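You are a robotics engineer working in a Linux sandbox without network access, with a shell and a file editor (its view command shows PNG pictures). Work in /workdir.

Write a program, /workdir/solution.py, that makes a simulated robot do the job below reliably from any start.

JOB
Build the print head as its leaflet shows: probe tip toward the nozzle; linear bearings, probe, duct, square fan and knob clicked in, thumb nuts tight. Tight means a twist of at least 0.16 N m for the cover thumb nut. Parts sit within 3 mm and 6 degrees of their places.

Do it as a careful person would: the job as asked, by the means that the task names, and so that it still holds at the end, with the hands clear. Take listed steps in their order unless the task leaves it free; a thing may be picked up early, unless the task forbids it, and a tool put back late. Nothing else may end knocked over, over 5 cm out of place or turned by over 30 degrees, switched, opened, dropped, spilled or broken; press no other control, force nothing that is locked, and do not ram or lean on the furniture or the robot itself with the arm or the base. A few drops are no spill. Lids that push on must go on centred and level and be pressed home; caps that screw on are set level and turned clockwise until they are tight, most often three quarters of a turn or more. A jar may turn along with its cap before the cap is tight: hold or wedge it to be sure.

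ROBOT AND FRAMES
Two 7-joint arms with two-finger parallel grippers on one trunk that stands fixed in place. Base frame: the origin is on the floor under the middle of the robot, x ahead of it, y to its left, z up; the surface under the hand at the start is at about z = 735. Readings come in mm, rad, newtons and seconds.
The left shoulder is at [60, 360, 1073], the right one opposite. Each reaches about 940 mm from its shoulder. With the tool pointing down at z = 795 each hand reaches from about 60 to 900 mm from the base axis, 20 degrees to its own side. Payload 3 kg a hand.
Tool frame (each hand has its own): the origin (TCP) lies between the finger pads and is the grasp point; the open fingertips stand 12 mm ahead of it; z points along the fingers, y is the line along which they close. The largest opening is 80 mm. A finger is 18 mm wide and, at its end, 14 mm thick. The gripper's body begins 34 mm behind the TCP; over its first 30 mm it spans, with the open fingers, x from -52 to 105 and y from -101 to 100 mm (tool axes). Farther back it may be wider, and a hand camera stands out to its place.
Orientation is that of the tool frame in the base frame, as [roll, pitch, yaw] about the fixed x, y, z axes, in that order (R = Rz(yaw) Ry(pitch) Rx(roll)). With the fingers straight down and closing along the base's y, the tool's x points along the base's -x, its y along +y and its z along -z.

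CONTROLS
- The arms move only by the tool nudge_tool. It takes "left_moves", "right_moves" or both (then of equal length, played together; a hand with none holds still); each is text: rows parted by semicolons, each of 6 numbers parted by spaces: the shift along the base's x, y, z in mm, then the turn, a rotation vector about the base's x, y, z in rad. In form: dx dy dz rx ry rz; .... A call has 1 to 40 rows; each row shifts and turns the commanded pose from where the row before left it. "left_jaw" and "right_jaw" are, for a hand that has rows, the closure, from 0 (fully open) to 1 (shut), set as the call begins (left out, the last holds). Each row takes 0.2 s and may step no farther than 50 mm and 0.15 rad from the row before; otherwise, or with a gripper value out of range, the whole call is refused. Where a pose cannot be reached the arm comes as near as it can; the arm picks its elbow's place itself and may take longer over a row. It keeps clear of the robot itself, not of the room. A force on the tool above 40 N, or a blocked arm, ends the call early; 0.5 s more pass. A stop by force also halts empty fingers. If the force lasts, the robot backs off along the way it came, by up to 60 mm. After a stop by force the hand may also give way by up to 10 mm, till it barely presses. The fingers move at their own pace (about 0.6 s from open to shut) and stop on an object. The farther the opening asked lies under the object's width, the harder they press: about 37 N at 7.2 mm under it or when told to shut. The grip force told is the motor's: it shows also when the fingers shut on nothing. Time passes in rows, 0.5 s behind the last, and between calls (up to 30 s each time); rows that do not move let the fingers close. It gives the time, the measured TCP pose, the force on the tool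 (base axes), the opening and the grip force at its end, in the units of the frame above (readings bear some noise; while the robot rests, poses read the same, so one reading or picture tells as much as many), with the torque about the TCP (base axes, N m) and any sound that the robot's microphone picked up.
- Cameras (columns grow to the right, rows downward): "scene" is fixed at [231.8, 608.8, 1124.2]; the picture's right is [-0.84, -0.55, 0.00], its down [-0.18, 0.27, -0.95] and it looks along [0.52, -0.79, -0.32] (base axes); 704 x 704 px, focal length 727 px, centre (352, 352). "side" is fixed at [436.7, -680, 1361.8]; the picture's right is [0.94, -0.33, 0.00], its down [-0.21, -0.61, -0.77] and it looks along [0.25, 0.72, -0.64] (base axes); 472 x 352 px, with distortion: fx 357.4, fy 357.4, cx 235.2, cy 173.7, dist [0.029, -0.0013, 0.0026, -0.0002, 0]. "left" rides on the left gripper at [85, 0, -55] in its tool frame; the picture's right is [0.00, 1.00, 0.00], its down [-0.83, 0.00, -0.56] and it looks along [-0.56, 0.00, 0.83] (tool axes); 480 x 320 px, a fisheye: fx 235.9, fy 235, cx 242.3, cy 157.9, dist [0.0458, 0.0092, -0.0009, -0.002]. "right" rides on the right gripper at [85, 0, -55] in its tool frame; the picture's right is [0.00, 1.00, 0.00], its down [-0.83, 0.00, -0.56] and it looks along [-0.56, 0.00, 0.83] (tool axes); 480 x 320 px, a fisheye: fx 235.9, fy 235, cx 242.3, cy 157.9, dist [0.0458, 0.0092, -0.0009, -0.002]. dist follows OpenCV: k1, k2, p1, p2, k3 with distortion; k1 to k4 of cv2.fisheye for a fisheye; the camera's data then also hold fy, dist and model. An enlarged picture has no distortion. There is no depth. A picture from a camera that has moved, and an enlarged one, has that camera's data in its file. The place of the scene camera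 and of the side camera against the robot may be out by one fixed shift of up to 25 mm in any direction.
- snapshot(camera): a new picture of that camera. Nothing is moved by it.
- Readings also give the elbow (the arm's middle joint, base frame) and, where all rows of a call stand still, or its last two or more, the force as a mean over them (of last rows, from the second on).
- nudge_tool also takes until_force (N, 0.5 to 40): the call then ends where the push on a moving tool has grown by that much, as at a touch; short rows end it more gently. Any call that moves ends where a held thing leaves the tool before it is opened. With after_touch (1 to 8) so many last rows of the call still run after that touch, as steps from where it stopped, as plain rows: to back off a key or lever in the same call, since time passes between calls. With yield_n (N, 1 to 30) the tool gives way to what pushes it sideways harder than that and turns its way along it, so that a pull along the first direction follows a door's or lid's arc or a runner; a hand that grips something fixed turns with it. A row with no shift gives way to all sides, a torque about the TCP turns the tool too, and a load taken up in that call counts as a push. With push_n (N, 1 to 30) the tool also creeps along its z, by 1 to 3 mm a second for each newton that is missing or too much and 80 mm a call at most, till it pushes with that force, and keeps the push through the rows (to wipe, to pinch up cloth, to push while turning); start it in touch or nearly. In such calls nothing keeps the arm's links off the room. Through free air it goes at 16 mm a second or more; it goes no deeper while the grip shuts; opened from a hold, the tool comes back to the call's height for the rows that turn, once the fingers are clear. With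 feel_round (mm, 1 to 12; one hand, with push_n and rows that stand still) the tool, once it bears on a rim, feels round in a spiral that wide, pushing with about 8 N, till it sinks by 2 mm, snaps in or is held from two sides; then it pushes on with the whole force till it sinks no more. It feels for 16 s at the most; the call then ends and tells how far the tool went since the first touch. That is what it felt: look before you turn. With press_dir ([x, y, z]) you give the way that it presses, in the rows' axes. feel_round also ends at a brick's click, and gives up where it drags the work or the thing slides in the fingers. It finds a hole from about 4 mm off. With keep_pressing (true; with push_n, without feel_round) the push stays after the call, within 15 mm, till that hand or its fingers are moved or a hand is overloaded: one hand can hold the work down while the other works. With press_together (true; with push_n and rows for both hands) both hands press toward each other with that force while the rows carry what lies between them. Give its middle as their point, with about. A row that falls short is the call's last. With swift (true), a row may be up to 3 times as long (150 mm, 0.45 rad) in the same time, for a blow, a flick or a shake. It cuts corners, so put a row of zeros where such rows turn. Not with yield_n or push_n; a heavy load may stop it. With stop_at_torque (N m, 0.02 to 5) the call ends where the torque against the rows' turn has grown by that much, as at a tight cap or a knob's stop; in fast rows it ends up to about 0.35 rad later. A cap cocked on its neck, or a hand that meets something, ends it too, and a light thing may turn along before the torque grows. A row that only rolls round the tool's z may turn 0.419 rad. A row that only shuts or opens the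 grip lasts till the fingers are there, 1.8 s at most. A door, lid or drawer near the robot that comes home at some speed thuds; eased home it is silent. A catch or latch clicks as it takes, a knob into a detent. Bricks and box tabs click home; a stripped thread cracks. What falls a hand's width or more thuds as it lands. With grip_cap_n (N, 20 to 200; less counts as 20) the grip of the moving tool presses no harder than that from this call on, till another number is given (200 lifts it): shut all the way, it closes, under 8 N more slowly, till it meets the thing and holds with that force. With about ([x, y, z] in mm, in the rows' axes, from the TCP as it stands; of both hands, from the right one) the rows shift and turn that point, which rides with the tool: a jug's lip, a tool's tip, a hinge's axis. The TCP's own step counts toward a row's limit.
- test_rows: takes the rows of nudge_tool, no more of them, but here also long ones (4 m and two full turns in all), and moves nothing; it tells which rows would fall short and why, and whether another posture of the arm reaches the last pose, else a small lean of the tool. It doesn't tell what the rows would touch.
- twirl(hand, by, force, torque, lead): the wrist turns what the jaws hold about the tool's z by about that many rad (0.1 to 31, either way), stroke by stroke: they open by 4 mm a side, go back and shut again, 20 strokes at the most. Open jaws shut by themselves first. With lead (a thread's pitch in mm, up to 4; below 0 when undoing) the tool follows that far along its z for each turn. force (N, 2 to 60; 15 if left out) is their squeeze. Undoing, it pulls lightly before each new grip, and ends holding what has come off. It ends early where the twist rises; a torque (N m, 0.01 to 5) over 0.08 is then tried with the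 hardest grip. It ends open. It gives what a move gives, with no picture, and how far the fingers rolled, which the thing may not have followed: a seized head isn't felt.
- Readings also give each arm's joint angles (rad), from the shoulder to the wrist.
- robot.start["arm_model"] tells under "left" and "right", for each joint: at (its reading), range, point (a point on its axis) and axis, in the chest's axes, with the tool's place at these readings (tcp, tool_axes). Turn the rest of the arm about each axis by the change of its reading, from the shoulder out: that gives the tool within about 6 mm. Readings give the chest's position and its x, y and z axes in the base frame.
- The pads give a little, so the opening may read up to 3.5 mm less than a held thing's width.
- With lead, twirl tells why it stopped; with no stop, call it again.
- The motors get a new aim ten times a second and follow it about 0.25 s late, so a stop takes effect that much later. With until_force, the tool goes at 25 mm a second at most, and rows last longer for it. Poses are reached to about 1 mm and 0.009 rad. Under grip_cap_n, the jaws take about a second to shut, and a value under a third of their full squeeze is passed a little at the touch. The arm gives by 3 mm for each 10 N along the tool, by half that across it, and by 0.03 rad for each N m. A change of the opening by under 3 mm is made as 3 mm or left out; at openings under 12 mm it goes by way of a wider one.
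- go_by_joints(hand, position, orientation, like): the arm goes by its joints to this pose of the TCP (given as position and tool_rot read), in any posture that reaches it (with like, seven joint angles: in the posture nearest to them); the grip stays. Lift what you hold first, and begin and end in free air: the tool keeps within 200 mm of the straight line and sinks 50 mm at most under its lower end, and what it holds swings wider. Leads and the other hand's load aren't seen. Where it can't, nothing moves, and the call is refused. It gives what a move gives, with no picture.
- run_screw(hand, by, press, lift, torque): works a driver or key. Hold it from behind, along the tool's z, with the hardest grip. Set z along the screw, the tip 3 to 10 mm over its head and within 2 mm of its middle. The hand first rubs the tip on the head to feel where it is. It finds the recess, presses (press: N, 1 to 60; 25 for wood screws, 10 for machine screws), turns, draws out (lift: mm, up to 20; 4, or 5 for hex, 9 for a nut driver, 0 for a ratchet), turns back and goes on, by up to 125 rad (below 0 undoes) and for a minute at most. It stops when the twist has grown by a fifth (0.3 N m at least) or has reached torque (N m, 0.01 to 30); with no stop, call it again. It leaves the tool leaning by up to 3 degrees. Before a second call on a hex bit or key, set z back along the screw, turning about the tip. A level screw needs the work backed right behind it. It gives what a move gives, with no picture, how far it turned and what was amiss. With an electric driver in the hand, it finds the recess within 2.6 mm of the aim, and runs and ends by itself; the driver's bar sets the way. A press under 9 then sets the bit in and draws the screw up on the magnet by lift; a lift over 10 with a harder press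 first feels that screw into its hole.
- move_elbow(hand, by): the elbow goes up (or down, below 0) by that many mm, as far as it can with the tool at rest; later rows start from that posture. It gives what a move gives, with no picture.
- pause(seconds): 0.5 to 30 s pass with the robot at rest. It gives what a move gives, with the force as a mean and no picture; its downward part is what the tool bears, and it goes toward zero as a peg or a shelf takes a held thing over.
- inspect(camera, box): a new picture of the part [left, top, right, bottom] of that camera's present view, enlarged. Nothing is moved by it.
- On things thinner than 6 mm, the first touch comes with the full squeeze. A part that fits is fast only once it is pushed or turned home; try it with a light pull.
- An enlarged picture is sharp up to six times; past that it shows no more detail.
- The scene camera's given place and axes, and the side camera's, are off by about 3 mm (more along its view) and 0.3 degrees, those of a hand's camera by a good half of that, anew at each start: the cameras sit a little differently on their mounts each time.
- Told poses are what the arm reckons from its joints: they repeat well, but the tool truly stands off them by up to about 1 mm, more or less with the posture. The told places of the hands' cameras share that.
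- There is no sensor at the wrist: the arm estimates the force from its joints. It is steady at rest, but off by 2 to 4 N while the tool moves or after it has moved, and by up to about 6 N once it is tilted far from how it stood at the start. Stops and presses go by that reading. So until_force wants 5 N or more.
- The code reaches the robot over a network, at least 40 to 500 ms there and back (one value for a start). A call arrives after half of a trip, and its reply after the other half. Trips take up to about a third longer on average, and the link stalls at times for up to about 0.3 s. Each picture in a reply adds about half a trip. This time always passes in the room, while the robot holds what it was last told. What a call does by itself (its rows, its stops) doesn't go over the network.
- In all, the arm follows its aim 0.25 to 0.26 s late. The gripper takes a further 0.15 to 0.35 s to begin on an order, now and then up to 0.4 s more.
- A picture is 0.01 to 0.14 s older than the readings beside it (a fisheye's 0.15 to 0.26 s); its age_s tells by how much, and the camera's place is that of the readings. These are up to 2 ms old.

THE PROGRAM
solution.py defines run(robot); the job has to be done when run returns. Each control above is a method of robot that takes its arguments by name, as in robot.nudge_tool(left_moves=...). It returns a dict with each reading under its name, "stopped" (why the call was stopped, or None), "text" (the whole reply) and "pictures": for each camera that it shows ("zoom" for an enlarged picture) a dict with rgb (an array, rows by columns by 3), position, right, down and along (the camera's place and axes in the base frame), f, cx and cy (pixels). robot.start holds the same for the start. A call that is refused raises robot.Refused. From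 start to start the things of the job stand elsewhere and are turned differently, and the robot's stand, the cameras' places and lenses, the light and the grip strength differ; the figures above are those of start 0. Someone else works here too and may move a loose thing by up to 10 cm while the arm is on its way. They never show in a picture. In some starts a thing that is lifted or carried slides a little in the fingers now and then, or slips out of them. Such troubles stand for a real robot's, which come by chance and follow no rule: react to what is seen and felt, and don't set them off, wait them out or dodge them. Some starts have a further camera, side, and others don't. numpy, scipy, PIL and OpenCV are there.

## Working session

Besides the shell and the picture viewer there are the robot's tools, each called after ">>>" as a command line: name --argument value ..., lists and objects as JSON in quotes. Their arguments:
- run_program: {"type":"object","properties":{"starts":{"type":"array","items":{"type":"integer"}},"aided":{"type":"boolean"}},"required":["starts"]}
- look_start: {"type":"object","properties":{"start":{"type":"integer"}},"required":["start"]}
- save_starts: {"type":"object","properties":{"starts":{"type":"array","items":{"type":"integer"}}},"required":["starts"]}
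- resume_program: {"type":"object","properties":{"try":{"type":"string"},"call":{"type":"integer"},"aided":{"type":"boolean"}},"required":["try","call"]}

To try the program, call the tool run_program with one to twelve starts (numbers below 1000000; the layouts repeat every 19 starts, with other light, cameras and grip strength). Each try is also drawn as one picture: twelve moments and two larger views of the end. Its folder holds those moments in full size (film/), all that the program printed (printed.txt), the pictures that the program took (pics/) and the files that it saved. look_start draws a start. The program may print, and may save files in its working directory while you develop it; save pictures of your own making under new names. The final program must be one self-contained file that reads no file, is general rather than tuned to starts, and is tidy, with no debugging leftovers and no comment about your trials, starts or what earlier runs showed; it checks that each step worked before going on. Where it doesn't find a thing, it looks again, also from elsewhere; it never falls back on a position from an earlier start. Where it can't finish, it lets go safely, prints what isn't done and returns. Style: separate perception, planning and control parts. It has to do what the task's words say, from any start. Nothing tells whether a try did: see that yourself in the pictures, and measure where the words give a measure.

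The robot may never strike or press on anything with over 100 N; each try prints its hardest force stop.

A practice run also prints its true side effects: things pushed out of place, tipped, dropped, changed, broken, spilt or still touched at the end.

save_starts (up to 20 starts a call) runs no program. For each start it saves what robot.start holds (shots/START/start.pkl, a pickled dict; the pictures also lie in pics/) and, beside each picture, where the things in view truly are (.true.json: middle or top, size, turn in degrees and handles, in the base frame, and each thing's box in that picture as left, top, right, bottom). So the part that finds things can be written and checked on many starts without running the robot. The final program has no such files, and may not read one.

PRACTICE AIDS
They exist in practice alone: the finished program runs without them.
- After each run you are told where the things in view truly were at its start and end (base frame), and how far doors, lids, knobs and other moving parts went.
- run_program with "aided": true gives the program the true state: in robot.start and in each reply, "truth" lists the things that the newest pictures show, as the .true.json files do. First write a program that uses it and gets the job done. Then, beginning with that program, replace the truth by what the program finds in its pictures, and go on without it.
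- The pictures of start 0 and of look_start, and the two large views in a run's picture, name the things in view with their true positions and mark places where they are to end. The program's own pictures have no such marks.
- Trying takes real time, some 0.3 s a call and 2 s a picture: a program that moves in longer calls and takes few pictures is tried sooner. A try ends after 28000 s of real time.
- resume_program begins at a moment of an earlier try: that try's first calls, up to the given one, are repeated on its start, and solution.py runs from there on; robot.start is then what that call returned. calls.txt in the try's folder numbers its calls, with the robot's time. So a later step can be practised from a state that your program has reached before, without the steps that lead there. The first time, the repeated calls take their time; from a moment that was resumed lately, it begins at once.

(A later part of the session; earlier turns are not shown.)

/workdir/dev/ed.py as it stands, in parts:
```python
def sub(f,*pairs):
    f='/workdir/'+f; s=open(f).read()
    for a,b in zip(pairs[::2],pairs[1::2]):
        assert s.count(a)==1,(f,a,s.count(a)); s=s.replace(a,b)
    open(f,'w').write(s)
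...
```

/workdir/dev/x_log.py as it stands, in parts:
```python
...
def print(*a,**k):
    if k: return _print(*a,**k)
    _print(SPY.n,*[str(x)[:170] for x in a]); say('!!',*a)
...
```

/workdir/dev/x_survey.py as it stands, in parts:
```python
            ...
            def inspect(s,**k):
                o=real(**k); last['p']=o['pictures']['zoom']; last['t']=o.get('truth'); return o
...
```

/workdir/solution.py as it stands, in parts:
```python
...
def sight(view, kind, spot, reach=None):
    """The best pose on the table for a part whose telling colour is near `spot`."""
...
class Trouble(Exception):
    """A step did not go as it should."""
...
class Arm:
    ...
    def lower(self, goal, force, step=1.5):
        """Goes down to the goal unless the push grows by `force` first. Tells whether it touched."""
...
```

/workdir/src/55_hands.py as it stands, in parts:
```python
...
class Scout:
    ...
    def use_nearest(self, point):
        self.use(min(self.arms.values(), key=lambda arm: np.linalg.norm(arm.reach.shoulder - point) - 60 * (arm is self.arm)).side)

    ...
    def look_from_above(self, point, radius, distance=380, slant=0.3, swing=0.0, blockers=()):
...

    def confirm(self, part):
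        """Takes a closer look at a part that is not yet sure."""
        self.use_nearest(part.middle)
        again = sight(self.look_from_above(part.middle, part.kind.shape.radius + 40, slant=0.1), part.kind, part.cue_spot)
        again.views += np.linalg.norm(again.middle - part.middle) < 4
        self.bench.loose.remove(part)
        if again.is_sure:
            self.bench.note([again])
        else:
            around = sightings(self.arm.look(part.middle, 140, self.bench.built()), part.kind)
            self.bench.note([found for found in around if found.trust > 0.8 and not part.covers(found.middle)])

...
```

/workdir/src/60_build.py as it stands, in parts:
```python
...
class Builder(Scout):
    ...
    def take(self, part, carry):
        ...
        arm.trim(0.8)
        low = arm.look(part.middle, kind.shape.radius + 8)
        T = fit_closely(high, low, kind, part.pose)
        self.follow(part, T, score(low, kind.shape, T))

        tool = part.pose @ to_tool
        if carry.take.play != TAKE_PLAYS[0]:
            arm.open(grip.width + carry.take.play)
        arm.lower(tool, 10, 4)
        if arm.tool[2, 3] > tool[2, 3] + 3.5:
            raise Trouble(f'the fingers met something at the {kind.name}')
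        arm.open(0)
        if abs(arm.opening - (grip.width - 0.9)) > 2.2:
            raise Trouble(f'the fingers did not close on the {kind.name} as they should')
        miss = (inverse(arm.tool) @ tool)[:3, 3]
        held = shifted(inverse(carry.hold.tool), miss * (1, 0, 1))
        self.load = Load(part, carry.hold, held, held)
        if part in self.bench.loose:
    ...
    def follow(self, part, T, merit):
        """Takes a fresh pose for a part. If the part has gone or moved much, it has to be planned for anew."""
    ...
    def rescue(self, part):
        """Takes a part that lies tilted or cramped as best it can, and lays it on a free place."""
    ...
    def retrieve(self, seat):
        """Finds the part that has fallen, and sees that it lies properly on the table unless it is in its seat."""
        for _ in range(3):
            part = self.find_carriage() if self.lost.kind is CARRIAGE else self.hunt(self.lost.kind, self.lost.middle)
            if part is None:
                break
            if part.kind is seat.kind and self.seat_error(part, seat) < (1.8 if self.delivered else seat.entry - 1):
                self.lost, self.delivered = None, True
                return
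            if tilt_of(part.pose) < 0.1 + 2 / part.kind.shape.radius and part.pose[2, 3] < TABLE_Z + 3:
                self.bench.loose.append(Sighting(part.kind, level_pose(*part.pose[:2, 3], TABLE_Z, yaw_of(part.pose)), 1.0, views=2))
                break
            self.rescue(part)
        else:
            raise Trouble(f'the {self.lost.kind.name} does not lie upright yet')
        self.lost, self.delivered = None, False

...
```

```bash
cd /workdir/dev; python3 - <<'E'
from ed import *
import inspect
print(inspect.getsource(sub))
E
grep -n "class Sighting" -A45 ../src/32_find.py; grep -n "^def sight(" -A22 ../src/32_find.py; cat ../src/34_bench.py
```

```text
def sub(f,*pairs):
    f='/workdir/'+f; s=open(f).read()
    for a,b in zip(pairs[::2],pairs[1::2]):
        assert s.count(a)==1,(f,a,s.count(a)); s=s.replace(a,b)
    open(f,'w').write(s)

5:class Sighting:
6-    """A part, where it was seen and how well it matched."""
7-    kind: Kind
8-    pose: np.ndarray
9-    score: float = 0.0
10-    views: int = 1
11-
12-    @property
13-    def middle(self):
14-        return apply(self.pose, self.kind.shape.middle)
15-
16-    @property
17-    def trust(self):
18-        """Colour and size make a match more telling."""
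19-        return self.score + 0.3 * (self.kind.cue != 'metal') + 0.005 * self.kind.shape.radius + 0.3 * (1 - 1 / self.views)
20-
21-    @property
22-    def is_sure(self):
23-        """Whether it has been seen well, and from two sides, so that it is no mere picture of a part."""
24-        return self.views > 1 and self.score > (0.72 if self.kind.cue == 'metal' else 0.6 if self.kind.cue == 'white' else 0.45)
25-
26-    @property
27-    def cue_spot(self):
28-        return apply(self.pose, cue_of(self.kind)[0])
29-
30-    def covers(self, points, margin=0.0):
31-        """Which points lie over the part's outline."""
32-        local = apply(inverse(self.pose), points)[..., :2]
33-        return np.all((local > self.kind.shape.low[:2] - margin) & (local < self.kind.shape.high[:2] + margin), axis=-1)
34-
35-
36-@lru_cache(maxsize=None)
37-def cue_of(kind):
38-    """The middle of a part's telling colour and the area that it covers, seen from above."""
39-    points = kind.shape.face_points[kind.shape.face_colours == kind.cue]
40-    return points.mean(0), ConvexHull(points[:, :2]).volume
41-
42-
43-def spots(view, kind):
44-    """Points where a patch of about the part's colour and size shows."""
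45-    middle, area = cue_of(kind)
46-    level = TABLE_Z + middle[2]
47-    cue = view.colours[kind.cue]
48-    if kind.cue == 'metal':
49-        blur = 0.6 * np.sqrt(area / np.pi) * view.scale_at(view.on_level(view.centre, level)) / 2
50-        small = cv2.resize(cue * view.relief, None, fx=0.5, fy=0.5, interpolation=cv2.INTER_AREA)
96:def sight(view, kind, spot, reach=None):
97-    """The best pose on the table for a part whose telling colour is near `spot`."""
98-    shape, (middle, _) = kind.shape, cue_of(kind)
99-    slack = 0.5 + shape.radius / 50
100-    reach = reach or 4 + shape.radius / 4
101-    poses = [level_pose(*spot[:2], TABLE_Z, yaw) @ level_pose(*-middle[:2]) for yaw in kind.yaws(3 * slack / shape.radius)]
102-    found = [fit_lying([view], kind, T, slack) for T in search([view], shape, poses, shift_grid(reach, 1.2 * slack), slack, 3)]
103-    best = max(found, key=lambda T: score(view, shape, T) * bare_round(view, apply(T, shape.corners)))
104-    return Sighting(kind, best, score(view, shape, best))
105-
106-
107-def fit_closely(high, low, kind, T):
108-    """Fits a lying part, which the high view shows at T, to a close view from the side as well."""
109-    T = search([low], kind.shape, [T], shift_grid(2.4, 0.3), 0.3)[0]
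110-    return fit_lying([high, low], kind, T, 0.5, 0.2 if kind.shape.axis else 0.7)
111-
112-
113-def sight_carriage(view, kind, near):
114-    """The carriage, with what is built on it, where the most teal shows round a point."""
115-    pixels = np.argwhere(view.colours['teal'][::3, ::3] > 0.5)[:, ::-1] * 3
116-    points = view.on_level(pixels, TABLE_Z + 8)
117-    for radius in (170, 130, 110, 110, 110):
118-        close = points[np.linalg.norm((points - near)[:, :2], axis=1) < radius]
LIKELY = 0.42   # the least score at which a part counts as seen


@lru_cache(maxsize=None)
def head_with(seats):
    """The carriage and the parts in these seats, as one kind of thing."""
    things = [(CARRIAGE.shape, np.eye(4))] + [(seat.kind.shape, seat.pose) for seat in seats]
    return Kind('head', joined(things), 'teal', 1, []) if seats else CARRIAGE


@dataclass
class Bench:
    """What is known of the things on the table."""
    carriage: np.ndarray = None
    seated: list = field(default_factory=list)
    loose: list = field(default_factory=list)
    clutter: np.ndarray = field(default_factory=lambda: np.zeros((0, 3)))
    ground: list = field(default_factory=list)      # points where things were seen lying, so that there is table

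    def open_seats(self):
        return [seat for seat in SEATS if seat not in self.seated]

    def mounted(self):
        return [(seat.kind.shape, self.carriage @ seat.pose) for seat in self.seated]

    def built(self):
        return [] if self.carriage is None else [(CARRIAGE.shape, self.carriage)] + self.mounted()

    def head(self):
        return head_with(tuple(self.seated))

    def things(self, but=None):
        built = [] if but is not None and but.kind is CARRIAGE else self.built()
        return built + [(part.kind.shape, part.pose) for part in self.parts() if part is not but]

    def obstacles(self, but=None):
        """Points on the kit's things."""
        return np.concatenate([np.zeros((0, 3))] + [apply(T, outer_points(shape)) for shape, T in self.things(but)])

    def note(self, found):
        """Takes in the sightings of one view. Of those that share a place, the most trusted stays."""
        before = list(self.loose)
        for new in found:
            if new.score < LIKELY or Sighting(CARRIAGE, self.carriage).covers(new.middle):
                continue
            old = next((old for old in before if old.kind is new.kind and np.linalg.norm(old.middle - new.middle) < 5), None)
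            if old is None:
                self.loose.append(new)
                continue
            before.remove(old)
            old.views += 1
            if new.score > old.score:
                old.pose, old.score = new.pose, new.score
        kept = []
        for part in sorted(self.loose, key=lambda part: -part.trust):
            if not any(other.covers(part.middle, 5) or part.covers(other.middle, 5) for other in kept):
                kept.append(part)
        self.loose = kept

    def candidates(self, kind):
        return sorted((part for part in self.loose if part.kind is kind), key=lambda part: -part.trust)

    def parts(self):
        """The most trusted sightings, as many of each kind as are still to be mounted."""
        wanted = [seat.kind for seat in self.open_seats()]
        return [part for kind in KINDS for part in self.candidates(kind)[:wanted.count(kind)] if part.trust > 0.8]

    def note_clutter(self, points):
        """Keeps those points that are not on the kit's own things."""
        things = [Sighting(CARRIAGE, self.carriage)] + self.parts()
        self.clutter = points[~np.any([thing.covers(points, 12) for thing in things], axis=0)]
        self.ground = np.concatenate([apply(thing.pose, thing.kind.shape.corners)[:, :2] for thing in things])
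```

```bash
cd /workdir/dev; python3 - <<'E'
from ed import *
sub('src/60_build.py',
"        arm.lower(tool, 10, 4)\n","        arm.lower(tool, 10)\n",
"""                self.rescue(part)
                raise Trouble(f'the {seat.kind.name} lay too cramped""",
"""                seen = self.sight_again(part)
                self.follow(part, seen.pose, seen.score)
                self.rescue(part)
                raise Trouble(f'the {seat.kind.name} lay too cramped""")
sub('src/55_hands.py',
"""    def confirm(self, part):
        \"\"\"Takes a closer look at a part that is not yet sure.\"\"\"
        self.use_nearest(part.middle)
        again = sight(self.look_from_above(part.middle, part.kind.shape.radius + 40, slant=0.1), part.kind, part.cue_spot)
""",
"""    def sight_again(self, part):
        self.use_nearest(part.middle)
        return sight(self.look_from_above(part.middle, part.kind.shape.radius + 40, slant=0.1), part.kind, part.cue_spot)

    def confirm(self, part):
        \"\"\"Takes a closer look at a part that is not yet sure.\"\"\"
        again = self.sight_again(part)
""")
E
cd ..; dev/build.sh dev/x_log.py; grep -c "sight_again" solution.py
```

```text
3
```

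View /workdir/runs/032_start61/film.png

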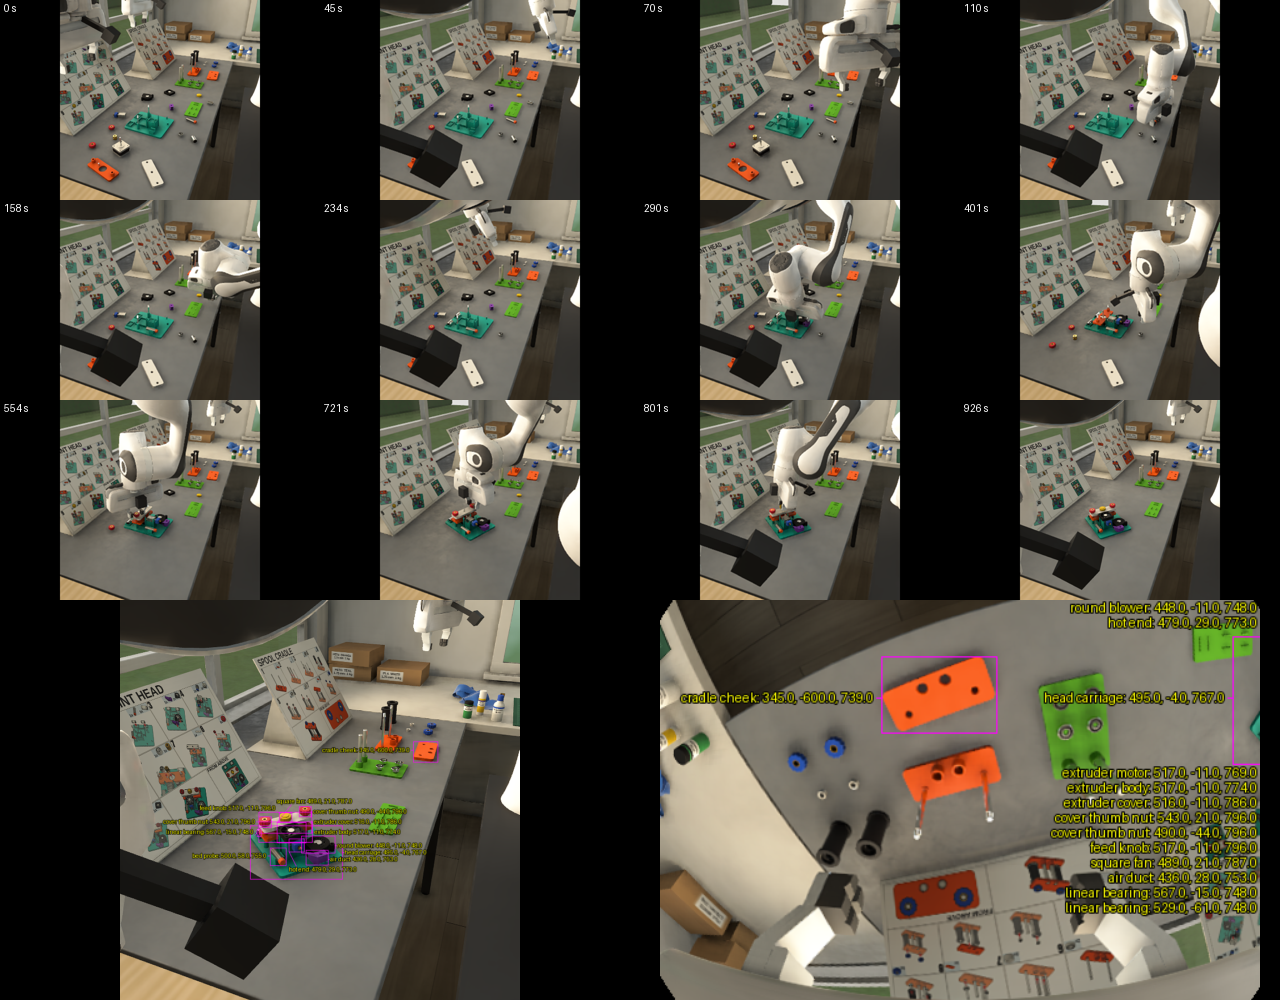

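```bash
cd /workdir; awk '/mount ======== idler/{f=1} /mount ======== drive/{f=0} f' runs/032_start61/log.txt | tail -4 | cut -c1-120
```

```text
275 fit_held [-0.  -0.  -0.2][ 0.  -0.1  0. ] 0.99
277 lower 12 True [-0.  -1.   5.3] []
281 fit_flat [-0.3  0.4 -0.3][0. 0. 0.] 0.88
281 fit_seated [-0.1  0.3 -1.1][0.2 0.1 0. ] 0.95
```

>>> run_program --starts '[69,70,71,72,73,74,75,76,77,78,79,80]'

```text
start 69: the program ran to its end; ended at 971 s after 610 calls; force stops 0; side effects: none; picture: runs/033_start69/film.png
truly, at the start (base frame, mm): head carriage middle [600.0, 11.0, 767.0], turned -91.0 degrees; extruder motor middle [736.0, 175.0, 763.0], turned 72.0 degrees; extruder body middle [617.0, 229.0, 744.0], turned 42.0 degrees; drive gear middle [481.0, 196.0, 742.0], turned 107.0 degrees; idler wheel middle [406.0, 39.0, 740.0], turned -50.0 degrees; extruder cover middle [453.0, 267.0, 738.0], turned 139.0 degrees; hot end middle [593.0, -157.0, 743.0], turned 134.0 degrees; round blower middle [571.0, -255.0, 742.0], turned 144.0 degrees; cover thumb nut middle [488.0, 48.0, 741.0], turned -114.0 degrees; cover thumb nut middle [468.0, 136.0, 741.0], turned 12.0 degrees; feed knob middle [561.0, 113.0, 740.0], turned 35.0 degrees; square fan middle [741.0, -46.0, 740.0], turned 173.0 degrees; air duct middle [531.0, -143.0, 746.0], turned -126.0 degrees; bed probe middle [435.0, -283.0, 741.0], turned 0.0 degrees; linear bearing middle [667.0, -160.0, 742.0], turned -144.0 degrees; linear bearing middle [652.0, -279.0, 742.0], turned -4.0 degrees
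truly, at the end (base frame, mm): head carriage middle [615.0, 18.0, 767.0], turned -127.0 degrees; extruder motor middle [637.0, 11.0, 769.0], turned 53.0 degrees; extruder body middle [637.0, 11.0, 774.0], turned -127.0 degrees; drive gear middle [637.0, 11.0, 774.0], turned 90.0 degrees; idler wheel middle [647.0, 25.0, 776.0], turned -121.0 degrees; extruder cover middle [637.0, 11.0, 786.0], turned -127.0 degrees; hot end middle [598.0, 50.0, 773.0], turned -127.0 degrees; round blower middle [569.0, 9.0, 748.0], turned -127.0 degrees; cover thumb nut middle [662.0, 44.0, 796.0], turned 159.0 degrees; cover thumb nut middle [612.0, -23.0, 796.0], turned -18.0 degrees; feed knob middle [637.0, 11.0, 796.0], turned -31.0 degrees; square fan middle [608.0, 43.0, 787.0], turned -37.0 degrees; air duct middle [554.0, 47.0, 753.0], turned -127.0 degrees; bed probe middle [617.0, 80.0, 755.0], turned -127.0 degrees; linear bearing middle [688.0, 10.0, 748.0], turned 53.0 degrees; linear bearing middle [652.0, -38.0, 748.0], turned 52.0 degrees
556 Trying again: the knob is not where it was seen
610 The print head is built.
real 1769 cpu 85

start 70: the program ran to its end; ended at 1068 s after 660 calls; force stops 0; side effects: none; picture: runs/033_start70/film.png
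truly, at the start (base frame, mm): head carriage middle [779.0, -14.0, 767.0], turned -126.0 degrees; extruder motor middle [657.0, 244.0, 763.0], turned -165.0 degrees; extruder body middle [822.0, 228.0, 744.0], turned 171.0 degrees; drive gear middle [599.0, 287.0, 742.0], turned 95.0 degrees; idler wheel middle [557.0, 295.0, 740.0], turned -87.0 degrees; extruder cover middle [541.0, 167.0, 738.0], turned -170.0 degrees; hot end middle [711.0, 143.0, 743.0], turned 165.0 degrees; round blower middle [675.0, -234.0, 742.0], turned -24.0 degrees; cover thumb nut middle [619.0, 111.0, 741.0], turned -48.0 degrees; cover thumb nut middle [559.0, 72.0, 741.0], turned -149.0 degrees; feed knob middle [485.0, 97.0, 740.0], turned -116.0 degrees; square fan middle [633.0, -51.0, 740.0], turned -117.0 degrees; air duct middle [632.0, -156.0, 746.0], turned -68.0 degrees; bed probe middle [648.0, -332.0, 741.0], turned -137.0 degrees; linear bearing middle [560.0, -79.0, 742.0], turned -100.0 degrees; linear bearing middle [693.0, -297.0, 742.0], turned 77.0 degrees
truly, at the end (base frame, mm): head carriage middle [723.0, -1.0, 767.0], turned 176.0 degrees; extruder motor middle [730.0, -23.0, 769.0], turned 86.0 degrees; extruder body middle [730.0, -23.0, 774.0], turned 175.0 degrees; drive gear middle [730.0, -23.0, 774.0], turned -20.0 degrees; idler wheel middle [747.0, -24.0, 776.0], turned -154.0 degrees; extruder cover middle [730.0, -23.0, 786.0], turned -5.0 degrees; hot end middle [742.0, 31.0, 773.0], turned 176.0 degrees; round blower middle [691.0, 33.0, 748.0], turned 176.0 degrees; cover thumb nut middle [772.0, -26.0, 796.0], turned -120.0 degrees; cover thumb nut middle [688.0, -20.0, 796.0], turned 125.0 degrees; feed knob middle [730.0, -23.0, 796.0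], turned 70.0 degrees; square fan middle [741.0, 18.0, 787.0], turned 86.0 degrees; air duct middle [715.0, 66.0, 753.0], turned 176.0 degrees; bed probe middle [777.0, 32.0, 755.0], turned 176.0 degrees; linear bearing middle [697.0, -62.0, 748.0], turned 175.0 degrees; linear bearing middle [757.0, -66.0, 748.0], turned -4.0 degrees
187 Trying again: the duct is not where it was seen
660 The print head is built.
real 1893 cpu 92

start 71: the program ran to its end; ended at 1148 s after 745 calls; force stops 0; side effects: none; picture: runs/033_start71/film.png
truly, at the start (base frame, mm): head carriage middle [553.0, -1.0, 767.0], turned 85.0 degrees; extruder motor middle [515.0, 274.0, 763.0], turned -41.0 degrees; extruder body middle [621.0, 179.0, 744.0], turned 11.0 degrees; drive gear middle [347.0, 142.0, 742.0], turned 32.0 degrees; idler wheel middle [480.0, 154.0, 740.0], turned 11.0 degrees; extruder cover middle [377.0, 248.0, 738.0], turned 119.0 degrees; hot end middle [641.0, -149.0, 743.0], turned -20.0 degrees; round blower middle [563.0, -296.0, 742.0], turned 146.0 degrees; cover thumb nut middle [532.0, 123.0, 741.0], turned -81.0 degrees; cover thumb nut middle [435.0, -142.0, 741.0], turned -179.0 degrees; feed knob middle [494.0, -128.0, 740.0], turned -161.0 degrees; square fan middle [414.0, 97.0, 740.0], turned -163.0 degrees; air duct middle [424.0, -28.0, 746.0], turned -126.0 degrees; bed probe middle [683.0, -270.0, 741.0], turned -43.0 degrees; linear bearing middle [402.0, 26.0, 742.0], turned -70.0 degrees; linear bearing middle [497.0, -172.0, 742.0], turned 16.0 degrees
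truly, at the end (base frame, mm): head carriage middle [583.0, -18.0, 767.0], turned 45.0 degrees; extruder motor middle [562.0, -8.0, 769.0], turned -135.0 degrees; extruder body middle [561.0, -8.0, 774.0], turned 45.0 degrees; drive gear middle [562.0, -8.0, 774.0], turned 86.0 degrees; idler wheel middle [549.0, -20.0, 776.0], turned 26.0 degrees; extruder cover middle [561.0, -8.0, 786.0], turned 45.0 degrees; hot end middle [594.0, -52.0, 773.0], turned 45.0 degrees; round blower middle [629.0, -15.0, 748.0], turned 45.0 degrees; cover thumb nut middle [531.0, -37.0, 796.0], turned -115.0 degrees; cover thumb nut middle [591.0, 22.0, 796.0], turned -119.0 degrees; feed knob middle [562.0, -8.0, 796.0], turned 34.0 degrees; square fan middle [585.0, -43.0, 787.0], turned -45.0 degrees; air duct middle [638.0, -55.0, 753.0], turned 43.0 degrees; bed probe middle [573.0, -80.0, 755.0], turned 43.0 degrees; linear bearing middle [511.0, 1.0, 748.0], turned 44.0 degrees; linear bearing middle [554.0, 43.0, 748.0], turned 45.0 degrees
265 Trying again: the left hand stopped in row 5 (left hand): the held thing left the tool; the commanded pose is now the measured one
745 The print head is built.
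real 2145 cpu 149

start 72: the program ran to its end; ended at 883 s after 618 calls; force stops 0; side effects: none; picture: runs/033_start72/film.png
truly, at the start (base frame, mm): head carriage middle [521.0, 14.0, 767.0], turned -87.0 degrees; extruder motor middle [466.0, 241.0, 763.0], turned -61.0 degrees; extruder body middle [564.0, 188.0, 744.0], turned 170.0 degrees; drive gear middle [372.0, 5.0, 742.0], turned 87.0 degrees; idler wheel middle [405.0, 116.0, 740.0], turned -88.0 degrees; extruder cover middle [369.0, 228.0, 738.0], turned 8.0 degrees; hot end middle [548.0, -202.0, 743.0], turned -22.0 degrees; round blower middle [575.0, -316.0, 742.0], turned 136.0 degrees; cover thumb nut middle [384.0, 54.0, 741.0], turned 63.0 degrees; cover thumb nut middle [355.0, 142.0, 741.0], turned -33.0 degrees; feed knob middle [703.0, 24.0, 740.0], turned -157.0 degrees; square fan middle [614.0, -198.0, 740.0], turned -112.0 degrees; air duct middle [466.0, -162.0, 746.0], turned -89.0 degrees; bed probe middle [525.0, -100.0, 741.0], turned -127.0 degrees; linear bearing middle [523.0, 132.0, 742.0], turned 18.0 degrees; linear bearing middle [381.0, -304.0, 742.0], turned 100.0 degrees
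truly, at the end (base frame, mm): head carriage middle [493.0, 41.0, 767.0], turned -168.0 degrees; extruder motor middle [505.0, 21.0, 769.0], turned -78.0 degrees; extruder body middle [505.0, 21.0, 774.0], turned -168.0 degrees; drive gear middle [505.0, 21.0, 774.0], turned 59.0 degrees; idler wheel middle [522.0, 24.0, 776.0], turned -70.0 degrees; extruder cover middle [505.0, 21.0, 786.0], turned 12.0 degrees; hot end middle [501.0, 77.0, 773.0], turned -168.0 degrees; round blower middle [452.0, 65.0, 748.0], turned -168.0 degrees; cover thumb nut middle [546.0, 30.0, 796.0], turned 19.0 degrees; cover thumb nut middle [464.0, 13.0, 796.0], turned 4.0 degrees; feed knob middle [505.0, 21.0, 796.0], turned 83.0 degrees; square fan middle [504.0, 64.0, 787.0], turned -78.0 degrees; air duct middle [466.0, 103.0, 753.0], turned -167.0 degrees; bed probe middle [535.0, 87.0, 755.0], turned -168.0 degrees; linear bearing middle [543.0, -13.0, 748.0], turned 12.0 degrees; linear bearing middle [484.0, -25.0, 748.0], turned 12.0 degrees
618 The print head is built.
618 In doubt: a thumb nut is down, but its twist was not felt to reach 0.16 N m
real 1752 cpu 86

start 73: the program ran to its end; ended at 1182 s after 620 calls; force stops 1, the hardest at 40 N; side effects: none; picture: runs/033_start73/film.png
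truly, at the start (base frame, mm): head carriage middle [527.0, 85.0, 767.0], turned -101.0 degrees; extruder motor middle [672.0, 74.0, 763.0], turned 18.0 degrees; extruder body middle [609.0, 273.0, 744.0], turned 59.0 degrees; drive gear middle [371.0, 233.0, 742.0], turned 88.0 degrees; idler wheel middle [385.0, 326.0, 740.0], turned 3.0 degrees; extruder cover middle [479.0, 299.0, 738.0], turned -124.0 degrees; hot end middle [619.0, -58.0, 743.0], turned -49.0 degrees; round blower middle [570.0, -247.0, 742.0], turned -70.0 degrees; cover thumb nut middle [380.0, 93.0, 741.0], turned -159.0 degrees; cover thumb nut middle [398.0, 148.0, 741.0], turned 112.0 degrees; feed knob middle [503.0, 201.0, 740.0], turned -4.0 degrees; square fan middle [630.0, -163.0, 740.0], turned -151.0 degrees; air duct middle [475.0, -95.0, 746.0], turned -119.0 degrees; bed probe middle [477.0, -225.0, 741.0], turned -173.0 degrees; linear bearing middle [522.0, -106.0, 742.0], turned 58.0 degrees; linear bearing middle [416.0, 192.0, 742.0], turned -75.0 degrees
truly, at the end (base frame, mm): head carriage middle [550.0, 76.0, 767.0], turned -109.0 degrees; extruder motor middle [574.0, 77.0, 769.0], turned 71.0 degrees; extruder body middle [574.0, 77.0, 774.0], turned -109.0 degrees; drive gear middle [574.0, 77.0, 774.0], turned -31.0 degrees; idler wheel middle [579.0, 93.0, 776.0], turned -135.0 degrees; extruder cover middle [574.0, 77.0, 786.0], turned -108.0 degrees; hot end middle [524.0, 102.0, 773.0], turned -109.0 degrees; round blower middle [509.0, 54.0, 748.0], turned -109.0 degrees; cover thumb nut middle [560.0, 37.0, 796.0], turned 60.0 degrees; cover thumb nut middle [587.0, 117.0, 796.0], turned 151.0 degrees; feed knob middle [574.0, 77.0, 796.0], turned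 -3.0 degrees; square fan middle [537.0, 98.0, 787.0], turned -19.0 degrees; air duct middle [484.0, 85.0, 753.0], turned -108.0 degrees; bed probe middle [533.0, 136.0, 755.0], turned -108.0 degrees; linear bearing middle [603.0, 35.0, 748.0], turned 71.0 degrees; linear bearing middle [622.0, 92.0, 748.0], turned 71.0 degrees
620 The print head is built.
real 2226 cpu 85

start 74: the program ran to its end; ended at 1098 s after 681 calls; force stops 1, the hardest at 40 N; side effects: none; picture: runs/033_start74/film.png
truly, at the start (base frame, mm): head carriage middle [531.0, 10.0, 767.0], turned -106.0 degrees; extruder motor middle [395.0, -52.0, 763.0], turned -25.0 degrees; extruder body middle [613.0, 208.0, 744.0], turned -76.0 degrees; drive gear middle [604.0, 117.0, 742.0], turned 90.0 degrees; idler wheel middle [621.0, -181.0, 740.0], turned 31.0 degrees; extruder cover middle [398.0, 240.0, 738.0], turned 103.0 degrees; hot end middle [699.0, 67.0, 743.0], turned 72.0 degrees; round blower middle [539.0, -167.0, 742.0], turned -115.0 degrees; cover thumb nut middle [680.0, 9.0, 741.0], turned -173.0 degrees; cover thumb nut middle [399.0, 128.0, 741.0], turned 99.0 degrees; feed knob middle [462.0, -302.0, 740.0], turned -1.0 degrees; square fan middle [524.0, -330.0, 740.0], turned -59.0 degrees; air duct middle [464.0, -109.0, 746.0], turned -99.0 degrees; bed probe middle [339.0, -185.0, 741.0], turned -63.0 degrees; linear bearing middle [454.0, 125.0, 742.0], turned 56.0 degrees; linear bearing middle [574.0, -248.0, 742.0], turned 36.0 degrees
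truly, at the end (base frame, mm): head carriage middle [551.0, 7.0, 767.0], turned -125.0 degrees; extruder motor middle [574.0, 0.0, 769.0], turned -35.0 degrees; extruder body middle [574.0, 0.0, 774.0], turned -125.0 degrees; drive gear middle [574.0, 1.0, 774.0], turned 116.0 degrees; idler wheel middle [583.0, 14.0, 776.0], turned 50.0 degrees; extruder cover middle [574.0, 0.0, 786.0], turned -125.0 degrees; hot end middle [533.0, 39.0, 773.0], turned -125.0 degrees; round blower middle [505.0, -4.0, 748.0], turned -125.0 degrees; cover thumb nut middle [598.0, 35.0, 796.0], turned -179.0 degrees; cover thumb nut middle [549.0, -34.0, 796.0], turned 70.0 degrees; feed knob middle [574.0, 0.0, 796.0], turned 54.0 degrees; square fan middle [544.0, 31.0, 787.0], turned 145.0 degrees; air duct middle [489.0, 34.0, 753.0], turned -124.0 degrees; bed probe middle [551.0, 69.0, 755.0], turned -125.0 degrees; linear bearing middle [624.0, 1.0, 748.0], turned 55.0 degrees; linear bearing middle [590.0, -48.0, 748.0], turned 55.0 degrees
203 Trying again: the blower is not where it was seen
334 Trying again: the left hand stopped in row 2 (left hand): the held thing left the tool; the commanded pose is now the measured one
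681 The print head is built.
real 1965 cpu 111

start 75: the program ran to its end; ended at 1108 s after 685 calls; force stops 0; side effects: none; picture: runs/033_start75/film.png
truly, at the start (base frame, mm): head carriage middle [626.0, 69.0, 767.0], turned 93.0 degrees; extruder motor middle [388.0, 283.0, 763.0], turned 46.0 degrees; extruder body middle [455.0, 172.0, 744.0], turned 50.0 degrees; drive gear middle [501.0, -22.0, 742.0], turned -118.0 degrees; idler wheel middle [348.0, 209.0, 740.0], turned 65.0 degrees; extruder cover middle [359.0, 131.0, 738.0], turned 113.0 degrees; hot end middle [687.0, 233.0, 743.0], turned -66.0 degrees; round blower middle [746.0, -170.0, 742.0], turned 62.0 degrees; cover thumb nut middle [516.0, 277.0, 741.0], turned 13.0 degrees; cover thumb nut middle [475.0, 86.0, 741.0], turned 116.0 degrees; feed knob middle [491.0, -80.0, 740.0], turned -122.0 degrees; square fan middle [442.0, -13.0, 740.0], turned 90.0 degrees; air duct middle [538.0, -41.0, 746.0], turned -98.0 degrees; bed probe middle [594.0, -111.0, 741.0], turned -11.0 degrees; linear bearing middle [644.0, -155.0, 742.0], turned -103.0 degrees; linear bearing middle [628.0, -202.0, 742.0], turned -92.0 degrees
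truly, at the end (base frame, mm): head carriage middle [650.0, 51.0, 767.0], turned 58.0 degrees; extruder motor middle [627.0, 56.0, 769.0], turned -32.0 degrees; extruder body middle [627.0, 56.0, 774.0], turned 58.0 degrees; drive gear middle [627.0, 56.0, 774.0], turned 149.0 degrees; idler wheel middle [618.0, 42.0, 776.0], turned 84.0 degrees; extruder cover middle [627.0, 56.0, 786.0], turned 58.0 degrees; hot end middle [670.0, 20.0, 773.0], turned 58.0 degrees; round blower middle [695.0, 65.0, 748.0], turned 58.0 degrees; cover thumb nut middle [649.0, 92.0, 796.0], turned -22.0 degrees; cover thumb nut middle [604.0, 21.0, 796.0], turned 170.0 degrees; feed knob middle [627.0, 56.0, 796.0], turned -102.0 degrees; square fan middle [658.0, 27.0, 787.0], turned 148.0 degrees; air duct middle [713.0, 27.0, 753.0], turned 58.0 degrees; bed probe middle [653.0, -11.0, 755.0], turned -123.0 degrees; linear bearing middle [608.0, 104.0, 748.0], turned -122.0 degrees; linear bearing middle [576.0, 53.0, 748.0], turned -122.0 degrees
75 Trying again: the probe is not where it was seen
246 Trying again: the left hand stopped in row 3 (left hand): the held thing left the tool; the commanded pose is now the measured one
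391 Trying again: the cover slid in the fingers
685 The print head is built.
real 1920 cpu 121

start 76: the program ran to its end; ended at 1063 s after 643 calls; force stops 0; side effects: none; picture: runs/033_start76/film.png
truly, at the start (base frame, mm): head carriage middle [772.0, -65.0, 767.0], turned -89.0 degrees; extruder motor middle [667.0, 136.0, 763.0], turned -132.0 degrees; extruder body middle [540.0, 48.0, 744.0], turned 159.0 degrees; drive gear middle [651.0, 78.0, 742.0], turned 97.0 degrees; idler wheel middle [573.0, 120.0, 740.0], turned 176.0 degrees; extruder cover middle [802.0, 244.0, 738.0], turned 32.0 degrees; hot end middle [536.0, -344.0, 743.0], turned -14.0 degrees; round blower middle [720.0, -280.0, 742.0], turned 45.0 degrees; cover thumb nut middle [651.0, -151.0, 741.0], turned 43.0 degrees; cover thumb nut middle [647.0, 243.0, 741.0], turned 88.0 degrees; feed knob middle [732.0, 81.0, 740.0], turned 45.0 degrees; square fan middle [716.0, -190.0, 740.0], turned 3.0 degrees; air duct middle [623.0, -67.0, 746.0], turned -85.0 degrees; bed probe middle [614.0, -318.0, 741.0], turned 33.0 degrees; linear bearing middle [625.0, -2.0, 742.0], turned -132.0 degrees; linear bearing middle [501.0, -62.0, 742.0], turned -1.0 degrees
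truly, at the end (base frame, mm): head carriage middle [666.0, -45.0, 767.0], turned -111.0 degrees; extruder motor middle [689.0, -45.0, 769.0], turned -111.0 degrees; extruder body middle [689.0, -45.0, 774.0], turned -111.0 degrees; drive gear middle [689.0, -45.0, 774.0], turned 55.0 degrees; idler wheel middle [695.0, -29.0, 776.0], turned -96.0 degrees; extruder cover middle [689.0, -45.0, 786.0], turned -111.0 degrees; hot end middle [641.0, -18.0, 773.0], turned -111.0 degrees; round blower middle [624.0, -66.0, 748.0], turned -111.0 degrees; cover thumb nut middle [651.0, -151.0, 741.0], turned 43.0 degrees; cover thumb nut middle [891.0, 78.0, 741.0], turned 180.0 degrees; feed knob middle [732.0, 81.0, 740.0], turned 45.0 degrees; square fan middle [716.0, -190.0, 740.0], turned 3.0 degrees; air duct middle [600.0, -33.0, 753.0], turned -112.0 degrees; bed probe middle [651.0, 16.0, 755.0], turned -112.0 degrees; linear bearing middle [738.0, -32.0, 748.0], turned 69.0 degrees; linear bearing middle [717.0, -88.0, 748.0], turned 69.0 degrees
183 Trying again: the bearing is not where it was seen
232 Trying again: the duct slid in the fingers
326 Trying again: the motor is not where it was seen
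488 Trying again: the cover slid in the fingers
519 Trying again: the thumb nut is not where it was seen
544 Trying again: the fingers did not close on the thumb nut
552 Trying again: the fingers did not close on the thumb nut
560 Trying again: the fingers did not close on the thumb nut
568 Trying again: the fingers did not close on the thumb nut
576 Trying again: the fingers did not close on the thumb nut
584 Trying again: the fingers did not close on the thumb nut
592 Trying again: the fingers did not close on the thumb nut
600 Trying again: the fingers did not close on the thumb nut
608 Trying again: the fingers did not close on the thumb nut
616 Trying again: the fingers did not close on the thumb nut
624 Trying again: the fingers did not close on the thumb nut
632 Trying again: the fingers did not close on the thumb nut
640 Gave up: the fingers did not close on the thumb nut
643 Not mounted: thumb nut, thumb nut, knob, square fan
real 1228 cpu 88

start 77: the program ran to its end; ended at 1250 s after 630 calls; force stops 0; side effects: none; picture: runs/033_start77/film.png
truly, at the start (base frame, mm): head carriage middle [554.0, 3.0, 767.0], turned -166.0 degrees; extruder motor middle [562.0, 244.0, 763.0], turned 95.0 degrees; extruder body middle [725.0, 222.0, 744.0], turned 79.0 degrees; drive gear middle [675.0, -88.0, 742.0], turned -151.0 degrees; idler wheel middle [401.0, 45.0, 740.0], turned -19.0 degrees; extruder cover middle [444.0, 239.0, 738.0], turned 77.0 degrees; hot end middle [683.0, 86.0, 743.0], turned 16.0 degrees; round blower middle [636.0, -209.0, 742.0], turned -4.0 degrees; cover thumb nut middle [528.0, -123.0, 741.0], turned -118.0 degrees; cover thumb nut middle [436.0, -54.0, 741.0], turned -180.0 degrees; feed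 knob middle [619.0, 186.0, 740.0], turned -78.0 degrees; square fan middle [737.0, -208.0, 740.0], turned -74.0 degrees; air duct middle [624.0, -124.0, 746.0], turned -65.0 degrees; bed probe middle [570.0, -300.0, 741.0], turned -56.0 degrees; linear bearing middle [591.0, 125.0, 742.0], turned 124.0 degrees; linear bearing middle [741.0, 3.0, 742.0], turned 92.0 degrees
truly, at the end (base frame, mm): head carriage middle [576.0, 26.0, 767.0], turned 69.0 degrees; extruder motor middle [553.0, 27.0, 769.0], turned -21.0 degrees; extruder body middle [553.0, 27.0, 774.0], turned 69.0 degrees; drive gear middle [553.0, 27.0, 774.0], turned -33.0 degrees; idler wheel middle [546.0, 12.0, 776.0], turned -142.0 degrees; extruder cover middle [552.0, 27.0, 786.0], turned -111.0 degrees; hot end middle [601.0, 0.0, 773.0], turned 69.0 degrees; round blower middle [618.0, 48.0, 748.0], turned 69.0 degrees; cover thumb nut middle [568.0, 66.0, 796.0], turned 145.0 degrees; cover thumb nut middle [537.0, -12.0, 796.0], turned -14.0 degrees; feed knob middle [553.0, 27.0, 796.0], turned -102.0 degrees; square fan middle [589.0, 4.0, 787.0], turned -21.0 degrees; air duct middle [642.0, 15.0, 753.0], turned 69.0 degrees; bed probe middle [591.0, -34.0, 755.0], turned 69.0 degrees; linear bearing middle [503.0, 14.0, 748.0], turned 69.0 degrees; linear bearing middle [525.0, 70.0, 748.0], turned -112.0 degrees
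630 The print head is built.
630 In doubt: a thumb nut is down, but its twist was not felt to reach 0.16 N m
real 2347 cpu 87

start 78: the program ran to its end; ended at 1063 s after 717 calls; force stops 0; side effects: none; picture: runs/033_start78/film.png
truly, at the start (base frame, mm): head carriage middle [598.0, -91.0, 767.0], turned -89.0 degrees; extruder motor middle [720.0, -14.0, 763.0], turned 89.0 degrees; extruder body middle [601.0, 177.0, 744.0], turned 67.0 degrees; drive gear middle [416.0, 71.0, 742.0], turned -76.0 degrees; idler wheel middle [504.0, 12.0, 740.0], turned 134.0 degrees; extruder cover middle [442.0, 149.0, 738.0], turned 80.0 degrees; hot end middle [629.0, -227.0, 743.0], turned 47.0 degrees; round blower middle [588.0, -426.0, 742.0], turned -90.0 degrees; cover thumb nut middle [430.0, -48.0, 741.0], turned 96.0 degrees; cover thumb nut middle [568.0, 10.0, 741.0], turned 116.0 degrees; feed knob middle [487.0, -50.0, 740.0], turned -3.0 degrees; square fan middle [743.0, -259.0, 740.0], turned 139.0 degrees; air duct middle [544.0, -256.0, 746.0], turned -65.0 degrees; bed probe middle [630.0, -282.0, 741.0], turned -83.0 degrees; linear bearing middle [397.0, -392.0, 742.0], turned 20.0 degrees; linear bearing middle [397.0, -183.0, 743.0], turned 70.0 degrees
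truly, at the end (base frame, mm): head carriage middle [628.0, -72.0, 767.0], turned -126.0 degrees; extruder motor middle [651.0, -78.0, 769.0], turned -36.0 degrees; extruder body middle [651.0, -78.0, 774.0], turned -126.0 degrees; drive gear middle [651.0, -78.0, 774.0], turned -174.0 degrees; idler wheel middle [661.0, -64.0, 776.0], turned 130.0 degrees; extruder cover middle [651.0, -78.0, 786.0], turned 54.0 degrees; hot end middle [611.0, -39.0, 773.0], turned -126.0 degrees; round blower middle [582.0, -82.0, 748.0], turned -126.0 degrees; cover thumb nut middle [675.0, -44.0, 796.0], turned 25.0 degrees; cover thumb nut middle [626.0, -112.0, 796.0], turned 103.0 degrees; feed knob middle [651.0, -78.0, 796.0], turned 151.0 degrees; square fan middle [621.0, -47.0, 787.0], turned -36.0 degrees; air duct middle [567.0, -44.0, 753.0], turned -125.0 degrees; bed probe middle [629.0, -9.0, 755.0], turned -126.0 degrees; linear bearing middle [701.0, -78.0, 748.0], turned 54.0 degrees; linear bearing middle [666.0, -126.0, 748.0], turned 54.0 degrees
362 Trying again: the drive gear slid in the fingers
652 Trying again: the knob slid in the fingers
717 The print head is built.
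real 1837 cpu 121

start 79: the program ran to its end; ended at 932 s after 596 calls; force stops 0; side effects: none; picture: runs/033_start79/film.png
truly, at the start (base frame, mm): head carriage middle [512.0, -9.0, 767.0], turned -9.0 degrees; extruder motor middle [706.0, 107.0, 763.0], turned 159.0 degrees; extruder body middle [643.0, 238.0, 744.0], turned -82.0 degrees; drive gear middle [461.0, 212.0, 742.0], turned 27.0 degrees; idler wheel middle [550.0, -150.0, 740.0], turned -160.0 degrees; extruder cover middle [527.0, 197.0, 738.0], turned 119.0 degrees; hot end middle [676.0, 18.0, 743.0], turned -3.0 degrees; round blower middle [611.0, -307.0, 742.0], turned -21.0 degrees; cover thumb nut middle [391.0, 206.0, 741.0], turned 53.0 degrees; cover thumb nut middle [369.0, -69.0, 741.0], turned -125.0 degrees; feed knob middle [396.0, -123.0, 740.0], turned -140.0 degrees; square fan middle [696.0, -165.0, 740.0], turned 27.0 degrees; air duct middle [488.0, -207.0, 746.0], turned -70.0 degrees; bed probe middle [511.0, -343.0, 741.0], turned -164.0 degrees; linear bearing middle [627.0, -106.0, 742.0], turned -108.0 degrees; linear bearing middle [387.0, 63.0, 742.0], turned 145.0 degrees
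truly, at the end (base frame, mm): head carriage middle [515.0, -11.0, 767.0], turned -37.0 degrees; extruder motor middle [522.0, 12.0, 769.0], turned 53.0 degrees; extruder body middle [521.0, 12.0, 774.0], turned -36.0 degrees; drive gear middle [522.0, 12.0, 774.0], turned -39.0 degrees; idler wheel middle [508.0, 22.0, 776.0], turned 159.0 degrees; extruder cover middle [522.0, 12.0, 786.0], turned 143.0 degrees; hot end middle [482.0, -28.0, 773.0], turned -37.0 degrees; round blower middle [524.0, -57.0, 748.0], turned -37.0 degrees; cover thumb nut middle [488.0, 37.0, 796.0], turned 179.0 degrees; cover thumb nut middle [555.0, -14.0, 796.0], turned 127.0 degrees; feed knob middle [522.0, 12.0, 796.0], turned 130.0 degrees; square fan middle [490.0, -17.0, 787.0], turned 53.0 degrees; air duct middle [486.0, -72.0, 753.0], turned -37.0 degrees; bed probe middle [452.0, -9.0, 755.0], turned -36.0 degrees; linear bearing middle [570.0, 27.0, 748.0], turned -36.0 degrees; linear bearing middle [522.0, 62.0, 748.0], turned -36.0 degrees
596 The print head is built.
real 1746 cpu 83

start 80: the program ran to its end; ended at 1233 s after 660 calls; force stops 1, the hardest at 40 N; side effects: none; picture: runs/033_start80/film.png
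truly, at the start (base frame, mm): head carriage middle [484.0, -4.0, 767.0], turned -93.0 degrees; extruder motor middle [507.0, 172.0, 763.0], turned 69.0 degrees; extruder body middle [516.0, 261.0, 744.0], turned 164.0 degrees; drive gear middle [560.0, 123.0, 742.0], turned 178.0 degrees; idler wheel middle [354.0, 19.0, 740.0], turned 5.0 degrees; extruder cover middle [378.0, 221.0, 738.0], turned -46.0 degrees; hot end middle [622.0, -9.0, 743.0], turned 104.0 degrees; round blower middle [583.0, -194.0, 742.0], turned 97.0 degrees; cover thumb nut middle [607.0, 188.0, 741.0], turned 125.0 degrees; cover thumb nut middle [603.0, 77.0, 741.0], turned 120.0 degrees; feed knob middle [362.0, -314.0, 740.0], turned 47.0 degrees; square fan middle [504.0, -288.0, 740.0], turned 157.0 degrees; air duct middle [444.0, -146.0, 746.0], turned -62.0 degrees; bed probe middle [341.0, -84.0, 741.0], turned -109.0 degrees; linear bearing middle [298.0, -254.0, 742.0], turned -5.0 degrees; linear bearing middle [303.0, 30.0, 742.0], turned -54.0 degrees
truly, at the end (base frame, mm): head carriage middle [501.0, -9.0, 767.0], turned -115.0 degrees; extruder motor middle [525.0, -11.0, 769.0], turned 65.0 degrees; extruder body middle [524.0, -11.0, 774.0], turned -114.0 degrees; drive gear middle [524.0, -11.0, 774.0], turned 124.0 degrees; idler wheel middle [531.0, 4.0, 776.0], turned 61.0 degrees; extruder cover middle [525.0, -11.0, 786.0], turned -114.0 degrees; hot end middle [478.0, 19.0, 773.0], turned -114.0 degrees; round blower middle [458.0, -28.0, 748.0], turned -115.0 degrees; cover thumb nut middle [542.0, 27.0, 796.0], turned 76.0 degrees; cover thumb nut middle [507.0, -49.0, 796.0], turned 114.0 degrees; feed knob middle [525.0, -11.0, 796.0], turned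 153.0 degrees; square fan middle [490.0, 14.0, 787.0], turned -115.0 degrees; air duct middle [436.0, 6.0, 753.0], turned -114.0 degrees; bed probe middle [490.0, 52.0, 755.0], turned -115.0 degrees; linear bearing middle [549.0, -56.0, 748.0], turned 66.0 degrees; linear bearing middle [574.0, -1.0, 748.0], turned 66.0 degrees
135 Trying again: the bearing is not where it was seen
145 Trying again: the bearing is not where it was seen
604 Trying again: the fingers did not close on the knob as they should
660 The print head is built.
real 2159 cpu 90
```

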